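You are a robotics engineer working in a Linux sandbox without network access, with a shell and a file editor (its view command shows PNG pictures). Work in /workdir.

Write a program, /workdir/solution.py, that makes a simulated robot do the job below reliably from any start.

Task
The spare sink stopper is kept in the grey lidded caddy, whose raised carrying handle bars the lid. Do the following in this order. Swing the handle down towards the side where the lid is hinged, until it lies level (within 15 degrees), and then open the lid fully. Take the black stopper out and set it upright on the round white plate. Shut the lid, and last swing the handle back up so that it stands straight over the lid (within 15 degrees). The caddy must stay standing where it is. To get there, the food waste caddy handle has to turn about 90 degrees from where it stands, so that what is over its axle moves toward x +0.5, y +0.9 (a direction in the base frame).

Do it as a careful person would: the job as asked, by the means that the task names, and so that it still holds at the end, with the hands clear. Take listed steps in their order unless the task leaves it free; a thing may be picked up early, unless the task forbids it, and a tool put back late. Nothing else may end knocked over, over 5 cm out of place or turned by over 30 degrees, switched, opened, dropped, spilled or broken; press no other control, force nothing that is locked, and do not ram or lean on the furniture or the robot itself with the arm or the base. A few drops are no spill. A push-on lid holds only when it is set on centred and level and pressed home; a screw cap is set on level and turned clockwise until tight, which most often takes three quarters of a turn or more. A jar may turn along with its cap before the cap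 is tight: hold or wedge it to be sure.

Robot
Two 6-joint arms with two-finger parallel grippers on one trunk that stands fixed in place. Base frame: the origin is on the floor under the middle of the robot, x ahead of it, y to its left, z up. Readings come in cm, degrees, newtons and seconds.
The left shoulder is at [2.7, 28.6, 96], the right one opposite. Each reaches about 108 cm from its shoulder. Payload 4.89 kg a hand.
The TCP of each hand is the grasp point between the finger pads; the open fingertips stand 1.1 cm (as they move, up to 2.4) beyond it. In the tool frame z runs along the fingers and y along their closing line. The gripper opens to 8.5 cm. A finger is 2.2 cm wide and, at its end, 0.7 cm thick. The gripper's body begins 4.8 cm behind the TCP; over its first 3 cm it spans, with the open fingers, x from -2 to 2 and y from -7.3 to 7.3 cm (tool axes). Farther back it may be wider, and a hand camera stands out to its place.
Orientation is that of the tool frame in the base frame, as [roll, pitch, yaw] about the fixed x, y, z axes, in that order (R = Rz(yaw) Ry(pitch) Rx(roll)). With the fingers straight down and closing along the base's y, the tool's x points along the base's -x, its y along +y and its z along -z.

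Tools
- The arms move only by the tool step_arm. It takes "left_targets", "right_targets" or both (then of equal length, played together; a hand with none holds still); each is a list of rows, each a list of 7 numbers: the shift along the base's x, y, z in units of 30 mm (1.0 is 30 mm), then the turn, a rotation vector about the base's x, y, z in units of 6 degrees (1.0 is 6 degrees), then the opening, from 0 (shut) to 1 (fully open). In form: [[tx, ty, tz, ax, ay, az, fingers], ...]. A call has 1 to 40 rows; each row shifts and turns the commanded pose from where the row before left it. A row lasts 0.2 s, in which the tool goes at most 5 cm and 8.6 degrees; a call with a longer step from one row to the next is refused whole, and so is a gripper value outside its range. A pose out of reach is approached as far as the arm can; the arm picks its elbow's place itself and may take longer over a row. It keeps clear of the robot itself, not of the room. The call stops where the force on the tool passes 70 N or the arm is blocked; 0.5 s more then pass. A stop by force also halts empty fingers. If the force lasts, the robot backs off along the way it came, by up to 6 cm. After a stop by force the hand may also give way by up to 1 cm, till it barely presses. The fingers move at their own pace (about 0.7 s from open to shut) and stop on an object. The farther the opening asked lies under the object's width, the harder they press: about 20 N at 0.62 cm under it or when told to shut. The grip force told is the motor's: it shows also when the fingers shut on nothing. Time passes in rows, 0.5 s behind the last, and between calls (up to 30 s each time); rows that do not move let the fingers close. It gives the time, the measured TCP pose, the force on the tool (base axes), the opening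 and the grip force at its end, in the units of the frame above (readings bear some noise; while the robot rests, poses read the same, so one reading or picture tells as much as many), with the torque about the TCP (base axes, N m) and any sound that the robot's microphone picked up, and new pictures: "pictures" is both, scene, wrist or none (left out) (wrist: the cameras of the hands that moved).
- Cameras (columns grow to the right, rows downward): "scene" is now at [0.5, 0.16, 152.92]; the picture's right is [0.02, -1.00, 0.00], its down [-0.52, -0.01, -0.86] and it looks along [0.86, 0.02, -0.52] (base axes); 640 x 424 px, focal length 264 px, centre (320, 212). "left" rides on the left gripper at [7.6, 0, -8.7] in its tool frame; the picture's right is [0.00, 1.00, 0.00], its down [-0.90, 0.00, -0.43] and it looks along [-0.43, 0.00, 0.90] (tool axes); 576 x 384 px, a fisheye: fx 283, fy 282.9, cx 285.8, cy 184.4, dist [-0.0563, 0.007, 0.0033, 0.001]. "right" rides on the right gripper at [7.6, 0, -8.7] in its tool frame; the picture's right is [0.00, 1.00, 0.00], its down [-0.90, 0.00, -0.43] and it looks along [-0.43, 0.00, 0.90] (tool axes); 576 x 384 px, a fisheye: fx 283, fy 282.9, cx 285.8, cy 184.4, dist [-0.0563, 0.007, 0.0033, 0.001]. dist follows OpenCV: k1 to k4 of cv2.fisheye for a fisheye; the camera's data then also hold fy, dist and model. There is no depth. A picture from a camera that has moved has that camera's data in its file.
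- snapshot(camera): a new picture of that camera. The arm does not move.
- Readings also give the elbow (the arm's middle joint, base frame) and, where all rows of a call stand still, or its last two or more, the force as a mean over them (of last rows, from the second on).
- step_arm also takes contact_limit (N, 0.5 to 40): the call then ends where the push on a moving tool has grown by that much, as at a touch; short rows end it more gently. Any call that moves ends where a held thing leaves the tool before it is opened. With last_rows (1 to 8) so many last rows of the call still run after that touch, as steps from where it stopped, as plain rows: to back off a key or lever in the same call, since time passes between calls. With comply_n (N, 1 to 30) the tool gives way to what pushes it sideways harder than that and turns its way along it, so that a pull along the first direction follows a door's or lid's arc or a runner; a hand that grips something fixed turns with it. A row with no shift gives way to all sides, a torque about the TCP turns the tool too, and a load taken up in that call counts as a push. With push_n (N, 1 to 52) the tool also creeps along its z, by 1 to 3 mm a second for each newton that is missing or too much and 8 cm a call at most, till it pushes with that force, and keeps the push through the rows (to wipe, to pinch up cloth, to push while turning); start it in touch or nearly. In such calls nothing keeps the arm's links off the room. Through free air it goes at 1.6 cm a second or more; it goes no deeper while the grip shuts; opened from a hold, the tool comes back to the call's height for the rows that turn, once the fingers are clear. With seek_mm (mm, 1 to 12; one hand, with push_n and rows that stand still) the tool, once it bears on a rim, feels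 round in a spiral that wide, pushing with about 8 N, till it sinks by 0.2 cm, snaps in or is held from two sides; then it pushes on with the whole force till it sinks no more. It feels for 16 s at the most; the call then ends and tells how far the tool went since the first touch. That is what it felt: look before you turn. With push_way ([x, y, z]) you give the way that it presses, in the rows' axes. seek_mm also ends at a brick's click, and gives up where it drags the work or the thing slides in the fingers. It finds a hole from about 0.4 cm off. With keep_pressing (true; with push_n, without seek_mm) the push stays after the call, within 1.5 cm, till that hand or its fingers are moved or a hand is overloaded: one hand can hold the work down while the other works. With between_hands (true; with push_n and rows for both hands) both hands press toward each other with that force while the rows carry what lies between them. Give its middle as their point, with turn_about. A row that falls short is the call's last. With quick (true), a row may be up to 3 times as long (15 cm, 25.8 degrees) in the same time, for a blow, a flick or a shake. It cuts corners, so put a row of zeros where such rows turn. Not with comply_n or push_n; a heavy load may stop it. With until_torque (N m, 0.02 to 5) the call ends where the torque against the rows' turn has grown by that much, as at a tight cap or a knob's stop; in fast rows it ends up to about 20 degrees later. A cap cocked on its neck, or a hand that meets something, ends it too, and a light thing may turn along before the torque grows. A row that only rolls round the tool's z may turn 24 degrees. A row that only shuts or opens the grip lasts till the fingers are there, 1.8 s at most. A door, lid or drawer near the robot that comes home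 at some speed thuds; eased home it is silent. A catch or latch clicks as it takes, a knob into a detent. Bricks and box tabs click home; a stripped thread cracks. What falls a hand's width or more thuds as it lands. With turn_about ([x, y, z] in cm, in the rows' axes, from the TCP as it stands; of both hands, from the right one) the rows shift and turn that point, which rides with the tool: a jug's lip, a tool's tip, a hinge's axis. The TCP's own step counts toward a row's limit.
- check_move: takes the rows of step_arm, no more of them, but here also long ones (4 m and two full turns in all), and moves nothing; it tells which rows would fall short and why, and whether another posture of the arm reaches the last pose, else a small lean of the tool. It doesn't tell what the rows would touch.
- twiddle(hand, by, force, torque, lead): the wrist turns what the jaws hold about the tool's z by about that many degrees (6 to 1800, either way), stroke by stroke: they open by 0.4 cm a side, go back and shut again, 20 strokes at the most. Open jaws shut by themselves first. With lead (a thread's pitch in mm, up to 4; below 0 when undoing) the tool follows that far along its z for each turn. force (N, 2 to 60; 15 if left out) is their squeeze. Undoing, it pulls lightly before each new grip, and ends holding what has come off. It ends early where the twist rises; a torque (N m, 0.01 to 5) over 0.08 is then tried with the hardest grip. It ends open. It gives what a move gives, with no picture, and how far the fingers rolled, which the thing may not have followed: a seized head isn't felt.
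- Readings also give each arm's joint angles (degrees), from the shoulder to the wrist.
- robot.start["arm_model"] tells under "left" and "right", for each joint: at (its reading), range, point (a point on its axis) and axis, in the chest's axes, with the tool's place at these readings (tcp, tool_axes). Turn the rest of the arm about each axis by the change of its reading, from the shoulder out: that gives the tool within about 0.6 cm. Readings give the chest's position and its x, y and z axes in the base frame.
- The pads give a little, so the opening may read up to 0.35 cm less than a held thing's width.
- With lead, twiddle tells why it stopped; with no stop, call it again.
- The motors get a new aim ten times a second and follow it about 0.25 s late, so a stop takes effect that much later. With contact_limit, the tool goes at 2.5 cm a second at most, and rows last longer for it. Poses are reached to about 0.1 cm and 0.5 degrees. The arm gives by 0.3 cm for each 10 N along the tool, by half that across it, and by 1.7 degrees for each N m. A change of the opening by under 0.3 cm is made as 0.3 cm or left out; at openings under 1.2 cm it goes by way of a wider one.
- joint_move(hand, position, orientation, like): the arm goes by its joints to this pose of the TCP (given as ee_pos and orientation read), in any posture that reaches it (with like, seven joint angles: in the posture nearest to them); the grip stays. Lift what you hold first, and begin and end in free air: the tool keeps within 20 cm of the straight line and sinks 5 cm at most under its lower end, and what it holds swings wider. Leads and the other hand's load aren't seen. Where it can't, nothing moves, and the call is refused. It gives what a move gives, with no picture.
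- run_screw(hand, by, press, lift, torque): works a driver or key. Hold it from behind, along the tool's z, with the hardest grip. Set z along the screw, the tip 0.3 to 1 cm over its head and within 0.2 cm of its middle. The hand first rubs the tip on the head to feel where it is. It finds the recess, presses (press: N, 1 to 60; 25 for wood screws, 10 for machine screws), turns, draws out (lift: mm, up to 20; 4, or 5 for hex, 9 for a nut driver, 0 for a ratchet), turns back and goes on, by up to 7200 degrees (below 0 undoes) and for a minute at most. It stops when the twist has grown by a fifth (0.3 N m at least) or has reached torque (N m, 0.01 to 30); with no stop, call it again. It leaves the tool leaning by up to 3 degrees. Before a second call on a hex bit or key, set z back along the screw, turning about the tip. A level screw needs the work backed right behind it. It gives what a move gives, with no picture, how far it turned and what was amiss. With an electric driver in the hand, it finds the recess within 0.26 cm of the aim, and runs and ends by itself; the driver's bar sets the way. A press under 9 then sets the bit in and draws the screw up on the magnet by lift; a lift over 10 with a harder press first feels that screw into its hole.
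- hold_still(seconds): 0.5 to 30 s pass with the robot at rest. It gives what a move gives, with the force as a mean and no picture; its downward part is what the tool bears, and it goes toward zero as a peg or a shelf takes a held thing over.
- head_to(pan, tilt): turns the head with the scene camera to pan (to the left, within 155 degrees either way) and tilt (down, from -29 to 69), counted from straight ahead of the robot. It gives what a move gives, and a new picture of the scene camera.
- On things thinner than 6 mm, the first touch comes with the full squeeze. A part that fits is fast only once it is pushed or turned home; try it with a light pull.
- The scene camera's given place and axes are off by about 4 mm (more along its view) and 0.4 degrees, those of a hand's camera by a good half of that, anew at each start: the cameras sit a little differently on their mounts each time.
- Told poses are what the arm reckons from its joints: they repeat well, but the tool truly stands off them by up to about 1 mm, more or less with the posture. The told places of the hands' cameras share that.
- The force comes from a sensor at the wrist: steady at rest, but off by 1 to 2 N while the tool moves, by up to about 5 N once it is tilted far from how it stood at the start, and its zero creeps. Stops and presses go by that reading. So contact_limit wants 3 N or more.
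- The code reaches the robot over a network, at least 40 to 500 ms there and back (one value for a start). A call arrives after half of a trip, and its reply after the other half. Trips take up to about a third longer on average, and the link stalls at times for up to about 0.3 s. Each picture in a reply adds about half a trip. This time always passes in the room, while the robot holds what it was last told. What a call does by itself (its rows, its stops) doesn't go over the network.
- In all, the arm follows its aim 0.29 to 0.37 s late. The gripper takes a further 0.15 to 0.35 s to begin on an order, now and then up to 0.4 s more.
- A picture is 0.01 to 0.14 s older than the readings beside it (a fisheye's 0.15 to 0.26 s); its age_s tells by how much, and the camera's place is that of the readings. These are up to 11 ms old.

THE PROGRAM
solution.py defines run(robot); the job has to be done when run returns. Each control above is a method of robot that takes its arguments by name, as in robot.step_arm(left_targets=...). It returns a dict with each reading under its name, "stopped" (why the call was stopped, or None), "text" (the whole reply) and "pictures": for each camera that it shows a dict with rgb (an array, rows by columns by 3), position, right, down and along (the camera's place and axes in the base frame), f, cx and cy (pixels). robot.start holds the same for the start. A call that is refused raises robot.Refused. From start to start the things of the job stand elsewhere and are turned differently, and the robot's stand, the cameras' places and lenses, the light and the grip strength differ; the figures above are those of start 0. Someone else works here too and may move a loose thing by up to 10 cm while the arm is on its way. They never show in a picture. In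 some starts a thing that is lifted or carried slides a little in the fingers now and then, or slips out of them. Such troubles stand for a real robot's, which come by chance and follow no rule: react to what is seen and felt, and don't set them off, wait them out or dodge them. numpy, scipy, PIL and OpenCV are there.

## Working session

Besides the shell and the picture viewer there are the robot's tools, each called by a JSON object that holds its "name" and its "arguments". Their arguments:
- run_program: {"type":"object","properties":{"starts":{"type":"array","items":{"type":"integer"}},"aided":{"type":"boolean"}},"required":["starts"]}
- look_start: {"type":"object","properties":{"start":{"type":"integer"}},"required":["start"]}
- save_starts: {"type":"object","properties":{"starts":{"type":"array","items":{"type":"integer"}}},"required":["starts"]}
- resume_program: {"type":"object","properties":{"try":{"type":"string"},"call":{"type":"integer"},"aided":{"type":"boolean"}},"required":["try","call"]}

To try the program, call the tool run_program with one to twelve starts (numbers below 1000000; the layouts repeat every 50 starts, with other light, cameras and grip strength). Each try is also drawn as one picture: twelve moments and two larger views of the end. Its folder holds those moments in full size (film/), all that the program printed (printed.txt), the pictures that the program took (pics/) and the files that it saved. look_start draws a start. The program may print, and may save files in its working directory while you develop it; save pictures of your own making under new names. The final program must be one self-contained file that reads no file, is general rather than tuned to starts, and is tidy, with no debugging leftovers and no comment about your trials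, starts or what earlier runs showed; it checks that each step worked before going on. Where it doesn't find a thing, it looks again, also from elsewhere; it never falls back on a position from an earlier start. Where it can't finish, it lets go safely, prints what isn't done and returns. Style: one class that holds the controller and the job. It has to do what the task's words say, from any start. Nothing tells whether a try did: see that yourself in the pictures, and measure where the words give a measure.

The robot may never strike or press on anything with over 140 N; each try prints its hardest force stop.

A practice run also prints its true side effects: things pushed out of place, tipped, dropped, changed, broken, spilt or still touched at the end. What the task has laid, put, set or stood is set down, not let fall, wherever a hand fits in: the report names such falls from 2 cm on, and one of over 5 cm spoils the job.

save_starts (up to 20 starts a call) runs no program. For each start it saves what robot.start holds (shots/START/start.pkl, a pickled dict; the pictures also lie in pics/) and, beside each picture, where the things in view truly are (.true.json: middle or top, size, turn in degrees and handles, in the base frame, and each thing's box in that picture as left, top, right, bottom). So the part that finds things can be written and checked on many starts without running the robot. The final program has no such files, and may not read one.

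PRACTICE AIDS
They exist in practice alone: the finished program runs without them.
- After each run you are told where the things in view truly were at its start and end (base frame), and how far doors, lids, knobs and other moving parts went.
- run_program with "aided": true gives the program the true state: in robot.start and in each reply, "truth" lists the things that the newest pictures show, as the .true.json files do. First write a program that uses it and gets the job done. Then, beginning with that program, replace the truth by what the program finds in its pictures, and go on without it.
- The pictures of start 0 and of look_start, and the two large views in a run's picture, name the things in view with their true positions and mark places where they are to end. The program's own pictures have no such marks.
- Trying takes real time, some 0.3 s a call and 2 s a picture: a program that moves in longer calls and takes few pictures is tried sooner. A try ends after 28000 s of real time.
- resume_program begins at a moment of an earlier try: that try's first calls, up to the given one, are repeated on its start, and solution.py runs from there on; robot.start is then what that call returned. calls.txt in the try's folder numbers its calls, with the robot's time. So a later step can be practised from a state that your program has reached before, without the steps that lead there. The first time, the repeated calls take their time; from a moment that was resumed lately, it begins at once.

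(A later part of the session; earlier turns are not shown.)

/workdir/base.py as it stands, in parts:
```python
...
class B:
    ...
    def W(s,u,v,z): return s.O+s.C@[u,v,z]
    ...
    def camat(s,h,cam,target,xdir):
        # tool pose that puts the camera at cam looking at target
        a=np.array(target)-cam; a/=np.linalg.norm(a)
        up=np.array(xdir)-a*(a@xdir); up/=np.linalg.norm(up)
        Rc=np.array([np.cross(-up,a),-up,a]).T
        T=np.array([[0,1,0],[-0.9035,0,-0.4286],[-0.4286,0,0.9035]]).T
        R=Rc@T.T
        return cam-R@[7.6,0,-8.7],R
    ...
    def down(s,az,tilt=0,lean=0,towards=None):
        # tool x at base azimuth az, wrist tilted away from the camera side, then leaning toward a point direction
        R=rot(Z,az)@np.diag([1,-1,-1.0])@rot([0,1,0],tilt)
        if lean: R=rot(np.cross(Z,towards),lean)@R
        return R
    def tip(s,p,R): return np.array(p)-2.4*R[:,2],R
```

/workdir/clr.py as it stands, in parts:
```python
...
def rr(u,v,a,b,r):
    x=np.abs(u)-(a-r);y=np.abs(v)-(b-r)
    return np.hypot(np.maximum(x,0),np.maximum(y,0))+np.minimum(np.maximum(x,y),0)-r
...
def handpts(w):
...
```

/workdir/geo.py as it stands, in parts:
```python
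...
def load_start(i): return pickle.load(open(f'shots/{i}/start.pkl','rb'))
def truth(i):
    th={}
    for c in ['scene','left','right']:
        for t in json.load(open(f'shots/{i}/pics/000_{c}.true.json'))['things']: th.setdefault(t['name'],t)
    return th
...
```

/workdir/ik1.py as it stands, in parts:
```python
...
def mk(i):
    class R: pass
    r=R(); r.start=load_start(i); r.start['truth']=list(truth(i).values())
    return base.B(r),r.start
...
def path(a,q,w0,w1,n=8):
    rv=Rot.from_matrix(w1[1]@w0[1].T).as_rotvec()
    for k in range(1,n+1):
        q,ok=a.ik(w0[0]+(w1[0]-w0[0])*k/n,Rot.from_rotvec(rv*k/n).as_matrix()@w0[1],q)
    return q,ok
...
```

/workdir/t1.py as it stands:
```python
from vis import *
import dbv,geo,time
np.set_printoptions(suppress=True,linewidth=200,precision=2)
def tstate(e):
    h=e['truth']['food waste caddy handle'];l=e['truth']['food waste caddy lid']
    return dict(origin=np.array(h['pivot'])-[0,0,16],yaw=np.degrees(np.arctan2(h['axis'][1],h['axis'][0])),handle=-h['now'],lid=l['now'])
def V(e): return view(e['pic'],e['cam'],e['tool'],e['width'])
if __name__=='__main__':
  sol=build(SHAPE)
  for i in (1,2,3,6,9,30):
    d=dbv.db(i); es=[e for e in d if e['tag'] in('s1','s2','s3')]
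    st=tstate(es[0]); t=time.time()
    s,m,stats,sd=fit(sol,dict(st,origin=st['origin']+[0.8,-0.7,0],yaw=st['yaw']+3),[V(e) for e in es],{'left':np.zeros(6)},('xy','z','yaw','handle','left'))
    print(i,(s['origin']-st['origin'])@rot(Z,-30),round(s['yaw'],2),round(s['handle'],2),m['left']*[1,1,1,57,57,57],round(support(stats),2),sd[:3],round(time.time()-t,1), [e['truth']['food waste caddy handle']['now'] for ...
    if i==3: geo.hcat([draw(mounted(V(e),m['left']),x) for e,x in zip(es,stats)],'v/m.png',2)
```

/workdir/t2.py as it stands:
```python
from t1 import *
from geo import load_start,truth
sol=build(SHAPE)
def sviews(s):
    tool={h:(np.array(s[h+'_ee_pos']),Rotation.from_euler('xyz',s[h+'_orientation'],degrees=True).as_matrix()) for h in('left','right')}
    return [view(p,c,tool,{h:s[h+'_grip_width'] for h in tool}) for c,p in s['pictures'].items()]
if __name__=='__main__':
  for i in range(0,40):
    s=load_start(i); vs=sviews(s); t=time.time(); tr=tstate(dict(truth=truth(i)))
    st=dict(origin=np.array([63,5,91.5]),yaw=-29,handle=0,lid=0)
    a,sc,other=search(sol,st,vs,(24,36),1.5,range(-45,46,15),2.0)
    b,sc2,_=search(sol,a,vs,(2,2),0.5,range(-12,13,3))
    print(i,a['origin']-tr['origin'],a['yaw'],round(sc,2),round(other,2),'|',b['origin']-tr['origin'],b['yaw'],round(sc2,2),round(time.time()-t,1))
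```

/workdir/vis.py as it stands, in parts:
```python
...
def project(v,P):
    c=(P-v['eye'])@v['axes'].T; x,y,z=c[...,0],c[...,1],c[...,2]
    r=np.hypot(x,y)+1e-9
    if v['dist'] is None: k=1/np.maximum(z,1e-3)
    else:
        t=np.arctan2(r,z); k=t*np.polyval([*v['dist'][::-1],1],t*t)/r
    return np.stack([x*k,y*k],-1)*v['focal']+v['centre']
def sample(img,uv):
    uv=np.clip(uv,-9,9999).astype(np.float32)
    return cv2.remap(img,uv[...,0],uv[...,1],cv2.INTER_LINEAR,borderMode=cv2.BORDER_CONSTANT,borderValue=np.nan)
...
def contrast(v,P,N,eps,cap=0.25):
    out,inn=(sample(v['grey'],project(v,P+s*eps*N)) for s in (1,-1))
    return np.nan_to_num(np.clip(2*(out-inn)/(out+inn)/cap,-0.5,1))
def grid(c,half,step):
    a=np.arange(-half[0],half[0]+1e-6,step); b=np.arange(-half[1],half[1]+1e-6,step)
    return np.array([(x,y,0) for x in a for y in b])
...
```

View /workdir/v/m.png

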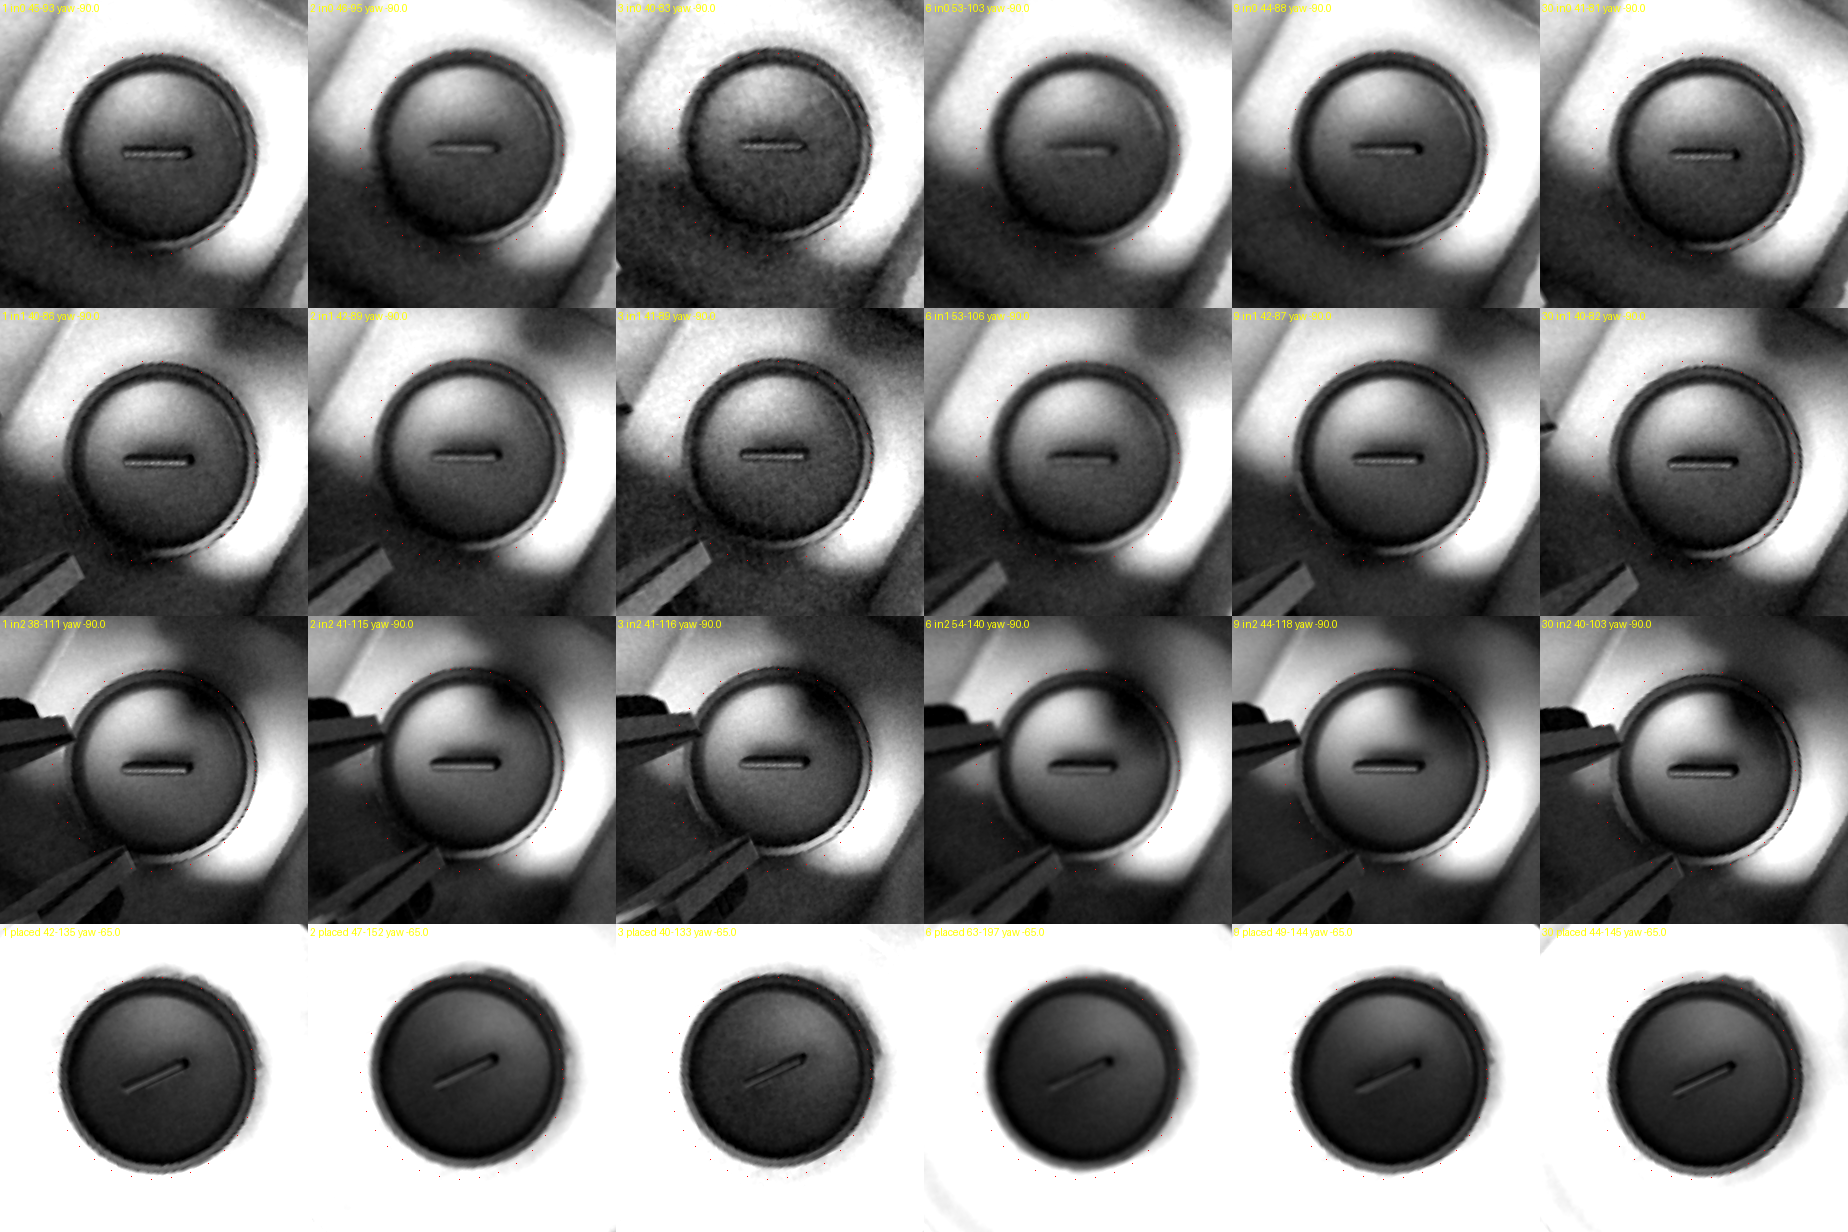

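```bash
cd /workdir && cat > t6.py <<'EOF'
from t2 import *
def circle(r,n=48):
    t=np.arange(n)*2*np.pi/n; N=np.c_[np.cos(t),np.sin(t),0*t]; return r*N,N
def scan(score,c,half,steps):
    for step in steps:
        G=c+grid(0,half,step); s=score(G[:,None],step); 
        if step==steps[0]: G0,s0=G,s
        c=G[s.argmax()]; half=(1.5*step,)*2
    far=np.linalg.norm(G0-c,axis=1)>4
    return c,s.max(),s0.max(),(s0[far].max() if far.any() else 0)
def plate_score(vs):
    P,N=circle(9.9); T=np.cross(Z,N)
    def f(G,step):
        sc=0
        for v in vs:
            e=max(0.6*step,0.3)
            r=contrast(v,G+P,-N,e,0.06); t=np.abs(contrast(v,G+P,T,e,0.12)); 
            inner=np.abs(contrast(v,G+0.75*P,N+T,1,0.4))
            sc=sc+(np.maximum(r,-0.8*r)-t-inner).mean(1)
        return sc/len(vs)
    return f
def stopper_score(vs,ro=4.6,ri=3.8):
    P,N=circle(1,40)
    def f(G,step):
        return sum((contrast(v,G+ro*P,N,0.35,0.15)+contrast(v,G+ri*P+[0,0,0.3],-N,0.35,0.15)).mean(1)/2 for v in vs)/len(vs)
    return f
def fin(v,c):
    ang=np.arange(0,180,3); t=np.radians(ang); D=np.c_[np.cos(t),np.sin(t),0*t]; N=np.cross(Z,D)
    a=np.arange(-1.2,1.21,0.2); s=np.arange(-1.2,1.21,0.1)
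    P=c+D[:,None,None]*a[None,:,None,None]+N[:,None,None]*s[None,None,:,None]
    g=np.log(sample(v['grey'],project(v,P).reshape(len(ang),-1,2))).reshape(len(ang),len(a),len(s))
    prof=np.median(2*g[...,3:-3]-g[...,6:]-g[...,:-6],axis=1)
    e=np.nan_to_num(np.sqrt((prof**2).mean(1))); i=e.argmax()
    return ang[i],e[i],np.median(e),s[3:-3][np.nan_to_num(prof[i]).argmax()]
if __name__=='__main__':
  for i in range(40):
    s=load_start(i); vs=sviews(s); t=time.time(); tr=np.array(truth(i)['side plate']['centre'])
    c,a,b,o=scan(plate_score(vs),np.array([60,0,93.4]),(28,55),(0.8,0.25))
    print(i,(c-tr)[:2],np.array([a,b,o]),round(time.time()-t,1),end=' | ' if i%2==0 else '\n')
  for i in (1,2,3,6,9,30):
    for e in dbv.db(i):
        if e['cam']!='right': continue
        v=V(e); out=[i,e['tag']]
        if e['tag'] in('plate','over plate','placed'):
            tr=np.array(e['truth']['side plate']['centre']); c,a,b,o=scan(plate_score([v]),np.r_[tr[:2]+[1.1,2.3],93.4],(14,14),(0.8,0.25)); out+=['plate',(c-tr)[:2],np.array([a,b,o])]
        if e['tag'] in('in0','in1','in2','placed','plate','lifted'):
            tr=np.array(e['truth']['sink stopper']['centre']) if e['tag'] not in ('plate','lifted') else np.r_[e['truth']['side plate']['centre'][:2],92.9] if e['tag']=='plate' else tstate(e)['origin']+[0,0,1.35]
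            c,a,b,o=scan(stopper_score([v]),tr+[1.1,0.7,-0.6],(10,10),(0.4,0.1)); out+=['stopper',(c-tr)[:2],np.array([a,b,o]),np.array(fin(v,c+[0,0,1.3]))]
        print(*out)
EOF
python t6.py
```

```text
0 [-0.4  -0.75] [0.57 0.58 0.31] 2.1 | 1 [-0.2  0.2] [0.6  0.65 0.29] 1.3
2 [-0.3 -0.3] [0.67 0.62 0.23] 1.5 | 3 [-0.25 -0.55] [0.6  0.63 0.26] 1.3
4 [ 0.   -0.05] [0.69 0.71 0.27] 1.2 | 5 [-0.05 -0.1 ] [0.6  0.63 0.27] 1.2
6 [-0.1  0.1] [0.73 0.75 0.24] 1.2 | 7 [ 0.45 -0.55] [0.58 0.6  0.25] 1.2
8 [ 0.  -0.4] [0.7  0.72 0.27] 1.2 | 9 [-1.15 -0.  ] [0.5  0.53 0.22] 1.2
10 [-0.25 -0.3 ] [0.74 0.71 0.28] 1.3 | 11 [-0.2 -0.1] [0.81 0.79 0.27] 1.2
12 [ 0.1  -0.35] [0.62 0.6  0.31] 1.3 | 13 [-0.25 -0.3 ] [0.66 0.6  0.23] 1.1
14 [-0.35 -0.2 ] [0.68 0.69 0.24] 1.4 | 15 [0.1 0.1] [0.68 0.69 0.25] 1.5
16 [-0.1  -0.15] [0.57 0.52 0.27] 1.6 | 17 [-0.45  0.2 ] [0.64 0.62 0.31] 1.2
18 [ 0.05 -0.2 ] [0.69 0.64 0.18] 1.1 | 19 [ 0.35 -0.7 ] [0.56 0.53 0.3 ] 1.3
20 [ 0.2 -0.2] [0.79 0.69 0.29] 1.3 | 21 [ 0.4  -0.05] [0.66 0.67 0.26] 1.4
22 [-0.05 -0.75] [0.6  0.56 0.24] 1.7 | 23 [-0.65 -0.05] [0.6  0.65 0.31] 1.8
24 [-0.1 -0.3] [0.66 0.62 0.3 ] 1.3 | 25 [0.2 0.2] [0.6  0.57 0.24] 1.4
26 [0.15 0.15] [0.6  0.64 0.34] 1.5 | 27 [-0.45  0.1 ] [0.7  0.67 0.25] 1.5
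28 [-0.4  0.2] [0.67 0.61 0.32] 1.6 | 29 [-0.1   0.05] [0.63 0.67 0.28] 1.8
30 [-0.2 -0.2] [0.63 0.65 0.21] 1.4 | 31 [0.5  0.35] [0.66 0.67 0.33] 1.5
32 [-0.25 -0.1 ] [0.59 0.58 0.17] 1.6 | 33 [-0.35  0.1 ] [0.72 0.69 0.23] 1.5
34 [-0.05 -0.25] [0.56 0.56 0.31] 1.5 | 35 [-0.35 -0.05] [0.6  0.62 0.17] 1.6
36 [0.1 0.1] [0.75 0.72 0.19] 1.6 | 37 [-0.15 -0.4 ] [0.7  0.65 0.3 ] 1.7
38 [ 0.05 -0.2 ] [0.67 0.69 0.28] 1.5 | 39 [-0.15 -0.45] [0.63 0.66 0.28] 1.2
1 plate plate [ 0.2  -0.15] [0.58 0.48 0.19] stopper [ 5.4 -4.3] [0.24 0.23 0.22] [63.    0.01  0.    0.9 ]
1 in0 stopper [0.3 0.1] [0.76 0.68 0.29] [90.    0.09  0.01  0.3 ]
1 in1 stopper [0.2 0.1] [0.84 0.76 0.34] [90.    0.15  0.01  0.3 ]
1 in2 stopper [0.1 0.2] [0.74 0.69 0.3 ] [90.    0.26  0.02  0.1 ]
1 lifted stopper [ 2.5 -5.6] [0.31 0.28 0.25] [105.     0.01   0.     0.  ]
1 over plate plate [0.2 0.1] [0.29 0.25 0.12]
1 placed plate [ 0.45 -0.15] [0.57 0.38 0.15] stopper [0.3 0. ] [0.97 0.92 0.26] [114.     0.11   0.01   0.3 ]
2 plate plate [ 0.2  -0.15] [0.55 0.46 0.1 ] stopper [ 3.9 -5.7] [0.23 0.23 0.21] [48.    0.01  0.    0.8 ]
2 in0 stopper [0.5 0.1] [0.72 0.59 0.31] [90.    0.08  0.01  0.3 ]
2 in1 stopper [0.5 0. ] [0.78 0.62 0.35] [90.    0.11  0.01  0.3 ]
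2 in2 stopper [0.4 0.2] [0.7  0.66 0.3 ] [93.    0.24  0.02  0.3 ]
2 lifted stopper [ 2.6 -5.6] [0.31 0.29 0.25] [123.     0.01   0.    -0.1 ]
2 over plate plate [0.2 0.1] [0.36 0.26 0.09]
2 placed plate [ 0.2 -0.4] [0.51 0.5  0.17] stopper [ 0.5 -0.2] [0.96 0.72 0.24] [114.     0.12   0.01   0.2 ]
3 plate plate [ 0.5  -0.45] [0.6  0.54 0.12] stopper [ 6.4 -2.7] [0.24 0.24 0.22] [54.    0.01  0.    0.4 ]
3 in0 stopper [0.7 0. ] [0.7  0.67 0.34] [90.    0.09  0.02  0.3 ]
3 in1 stopper [0.5 0. ] [0.76 0.65 0.36] [90.    0.14  0.01  0.2 ]
3 in2 stopper [0.5 0. ] [0.6  0.51 0.33] [90.    0.25  0.02  0.3 ]
3 lifted stopper [ 2.6 -5.4] [0.32 0.31 0.24] [102.     0.01   0.01   0.5 ]
3 over plate plate [-0.05 -0.15] [0.37 0.32 0.08]
3 placed plate [ 0.45 -0.4 ] [0.56 0.51 0.14] stopper [ 0.5 -0.3] [0.85 0.72 0.23] [117.     0.07   0.02   0.2 ]
6 plate plate [ 0.45 -0.15] [0.63 0.5  0.12] stopper [ 5.8 -3.4] [0.23 0.23 0.22] [54.    0.02  0.   -0.9 ]
6 in0 stopper [0.4 0. ] [0.63 0.61 0.33] [90.    0.07  0.01  0.3 ]
6 in1 stopper [0.4 0. ] [0.72 0.69 0.34] [96.    0.1   0.01  0.4 ]
6 in2 stopper [0.3 0.1] [0.58 0.53 0.32] [90.    0.19  0.02  0.3 ]
6 lifted stopper [ 2.3 -5.3] [0.3  0.3  0.23] [108.    0.    0.   -0.3]
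6 over plate plate [0.2 0.1] [0.42 0.39 0.14]
6 placed plate [-0.05  0.35] [0.6  0.52 0.13] stopper [ 0.3 -0.2] [0.88 0.83 0.26] [108.     0.07   0.01  -0.5 ]
9 plate plate [0.25 0.1 ] [0.58 0.49 0.11] stopper [ 5.4 -4.3] [0.23 0.22 0.21] [54.   0.   0.   0.9]
9 in0 stopper [0.5 0.2] [0.76 0.7  0.31] [90.    0.09  0.01  0.4 ]
9 in1 stopper [0.3 0.2] [0.82 0.75 0.36] [90.    0.13  0.01  0.3 ]
9 in2 stopper [0.2 0.2] [0.66 0.61 0.3 ] [93.    0.22  0.01  0.2 ]
9 lifted stopper [ 2.5 -5.5] [0.29 0.28 0.24] [102.    0.    0.   -0.6]
9 over plate plate [ 0.45 -0.15] [0.33 0.22 0.14]
9 placed plate [ 0.45 -0.15] [0.66 0.43 0.15] stopper [0.3 0. ] [0.93 0.89 0.25] [111.     0.1    0.01   0.3 ]
30 plate plate [-0.05 -0.15] [0.53 0.45 0.18] stopper [ 6.3 -2.2] [0.24 0.23 0.2 ] [72.    0.06  0.   -0.9 ]
30 in0 stopper [ 0.2 -0.3] [0.71 0.58 0.32] [93.    0.09  0.01  0.3 ]
30 in1 stopper [ 0.1 -0.2] [0.76 0.62 0.37] [90.    0.14  0.01  0.3 ]
30 in2 stopper [ 0.2 -0.2] [0.64 0.56 0.31] [90.    0.22  0.02  0.4 ]
30 lifted stopper [ 2.2 -5.7] [0.31 0.31 0.22] [72.    0.01  0.    0.9 ]
30 over plate plate [-0.05  0.1 ] [0.31 0.28 0.17]
30 placed plate [-0.05 -0.15] [0.5  0.42 0.15] stopper [ 0.1 -0.4] [0.92 0.76 0.25] [114.     0.13   0.01   0.2 ]
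```

```bash
cd /workdir && cat > t7.py <<'EOF'
from clr import *
for i in (0,3,22,30):
    b,st=mk(i); a=Arm(st,'right'); print(i,b.O,a.rng.tolist())
    park=b.camat('right',b.W(8,-44,132),b.W(0,0,110),-Z)
    q0,ok=path(a,a.q0,a.fk(a.q0),park); print('park',q0.round(),np.degrees(np.arctan2(park[1][1,0],park[1][0,0])).round(),park[0].round())
    sh=np.array([2.7,-28.6,0])-b.O; sh/=np.linalg.norm(sh)
    for az in (-200,-175,-130,-90,-65,-30,5,40):
        q=q0; w0=park; out=[]
        for w in [b.tip([b.O[0],b.O[1],115],b.down(-90,8,14,sh)),b.tip([b.O[0],b.O[1],115],b.down(az,8,14,sh)),b.tip([b.O[0],b.O[1],107],b.down(az,8,5,sh)),b.tip([b.O[0],b.O[1],102],b.down(az,8)),b.tip([b.O[0],b.O[1],93],b.down(az,8)),b.tip([42,-35,101],b.down(az,8)),b.tip([70,-15,101],b.down(az,8))]:
            q,ok=path(a,q,w0,w,4); w0=w; out.append(f"{int(ok)}:{q[2]:.0f}/{q[5]:.0f}")
        print('  ',az,*out[1:])
def clear(b,tip,R,w):
    P=(handpts(w)@R.T+tip-2.4*R[:,2]-b.O)@b.C; k=(P[:,2]-91.5)/17.7
    d=-rr(P[:,0],P[:,1],8+2.2*np.minimum(k,1),7+1.8*np.minimum(k,1),3)
    return d[P[:,2]<111].min()
for tilt in (0,4,8,12,16):
    print(tilt,[(az,round(float(clear(b,b.W(0,0,92.8),b.down(az,tilt),3)),1)) for az in range(-120,-25,10)])
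EOF
python t7.py
```

```text
0 [67. 10.  0.] [[-170.0, 170.0], [-95.0, 112.0], [2.0, 164.0], [-66.0, 273.0], [-170.0, 170.0], [-175.0, 175.0]]
park [ -9.  -7.  83.  85.  52. -77.] -110.0 [ 56. -21. 130.]
   -200 1:35/48 1:34/48 1:33/49 1:47/49 1:117/9 1:64/30
   -175 1:29/24 1:27/24 1:26/24 1:42/24 1:116/-14 1:62/6
   -130 1:25/-18 1:23/-18 1:22/-18 1:40/-18 1:118/-55 1:63/-36
   -90 1:33/-57 1:32/-57 1:31/-57 1:45/-57 1:121/-94 1:68/-75
   -65 1:40/-81 1:39/-81 1:38/-81 1:50/-81 1:124/-120 1:73/-100
   -30 1:49/-117 1:48/-117 1:47/-117 1:58/-117 1:127/-158 1:78/-136
   5 1:55/-153 1:54/-153 1:53/-153 1:63/-153 0:128/-175 1:81/-173
   40 0:57/-175 0:56/-175 0:55/-175 0:65/-175 0:126/-175 0:81/-175
3 [67.  5.  0.] [[-170.0, 170.0], [-95.0, 112.0], [2.0, 164.0], [-66.0, 273.0], [-170.0, 170.0], [-175.0, 175.0]]
park [-16.  -7.  82.  78.  52. -85.] -110.0 [ 56. -26. 130.]
   -200 1:45/45 1:45/45 1:44/45 1:56/45 1:117/9 1:64/30
   -175 1:41/21 1:40/21 1:40/21 1:52/21 1:116/-14 1:62/6
   -130 1:39/-21 1:38/-21 1:38/-21 1:51/-21 1:118/-55 1:63/-36
   -90 1:45/-60 1:44/-60 1:44/-60 1:56/-60 1:121/-94 1:68/-75
   -65 1:50/-84 1:50/-85 1:50/-85 1:60/-85 1:124/-120 1:73/-100
   -30 1:58/-120 1:57/-120 1:57/-120 1:67/-120 1:127/-158 1:78/-136
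   5 1:63/-156 1:62/-156 1:62/-157 1:71/-157 0:128/-175 1:81/-173
   40 0:64/-175 0:64/-175 0:64/-175 0:72/-175 0:126/-175 0:81/-175
22 [67. 15.  0.] [[-170.0, 170.0], [-95.0, 112.0], [2.0, 164.0], [-66.0, 273.0], [-170.0, 170.0], [-175.0, 175.0]]
park [ -3.  -5.  83.  91.  54. -69.] -110.0 [ 56. -16. 130.]
   -200 1:19/51 1:15/51 1:11/52 1:34/52 1:117/9 1:64/30
   -175 0:2/27 0:2/27 0:2/27 1:27/27 1:116/-14 1:62/6
   -130 0:2/-15 0:2/-15 0:2/-15 1:23/-15 1:118/-55 1:63/-36
   -90 1:11/-54 0:2/-54 0:2/-54 1:30/-54 1:121/-94 1:68/-75
   -65 1:25/-78 1:22/-78 1:19/-79 1:38/-79 1:124/-120 1:73/-100
   -30 1:37/-114 1:35/-114 1:34/-114 1:47/-114 1:127/-158 1:78/-136
   5 1:45/-150 1:43/-150 1:42/-150 1:53/-150 0:128/-175 1:81/-173
   40 0:48/-175 0:46/-175 0:45/-175 0:56/-175 0:126/-175 0:80/-175
30 [57.  5.  0.] [[-170.0, 170.0], [-95.0, 112.0], [2.0, 164.0], [-66.0, 273.0], [-170.0, 170.0], [-175.0, 175.0]]
park [-20. -21.  91.  70.  52. -91.] -110.0 [ 46. -26. 130.]
   -200 1:65/49 1:66/49 1:66/49 1:75/49 1:117/9 1:64/30
   -175 1:61/25 1:62/25 1:63/25 1:72/25 1:116/-14 1:62/6
   -130 1:60/-17 1:60/-17 1:61/-17 1:71/-17 1:118/-55 1:63/-36
   -90 1:63/-55 1:64/-56 1:64/-56 1:74/-56 1:121/-94 1:68/-75
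   -65 1:67/-80 1:68/-80 1:68/-80 1:77/-80 1:124/-120 1:73/-100
   -30 1:73/-116 1:74/-116 1:74/-116 1:83/-116 1:127/-158 1:78/-136
   5 1:77/-152 1:78/-152 1:78/-152 1:87/-152 0:128/-175 1:81/-173
   40 0:79/-175 0:80/-175 0:80/-175 0:88/-175 0:126/-175 0:81/-175
0 [(-120, -1.6), (-110, -1.7), (-100, -1.6), (-90, -1.1), (-80, -0.4), (-70, 0.6), (-60, 0.2), (-50, -0.2), (-40, -0.4), (-30, -0.2)]
4 [(-120, -0.6), (-110, -0.7), (-100, -0.6), (-90, -0.2), (-80, 0.4), (-70, 1.2), (-60, 0.9), (-50, 0.7), (-40, 0.6), (-30, 0.8)]
8 [(-120, 0.5), (-110, 0.2), (-100, 0.1), (-90, 0.2), (-80, 0.6), (-70, 0.8), (-60, 0.6), (-50, 0.6), (-40, 0.8), (-30, 1.3)]
12 [(-120, -0.4), (-110, -0.7), (-100, -0.9), (-90, -0.7), (-80, -0.2), (-70, 0.4), (-60, 0.2), (-50, 0.3), (-40, 0.6), (-30, 1.0)]
16 [(-120, -1.3), (-110, -1.7), (-100, -1.8), (-90, -1.5), (-80, -1.0), (-70, -0.1), (-60, -0.2), (-50, -0.4), (-40, -0.4), (-30, -0.0)]
```

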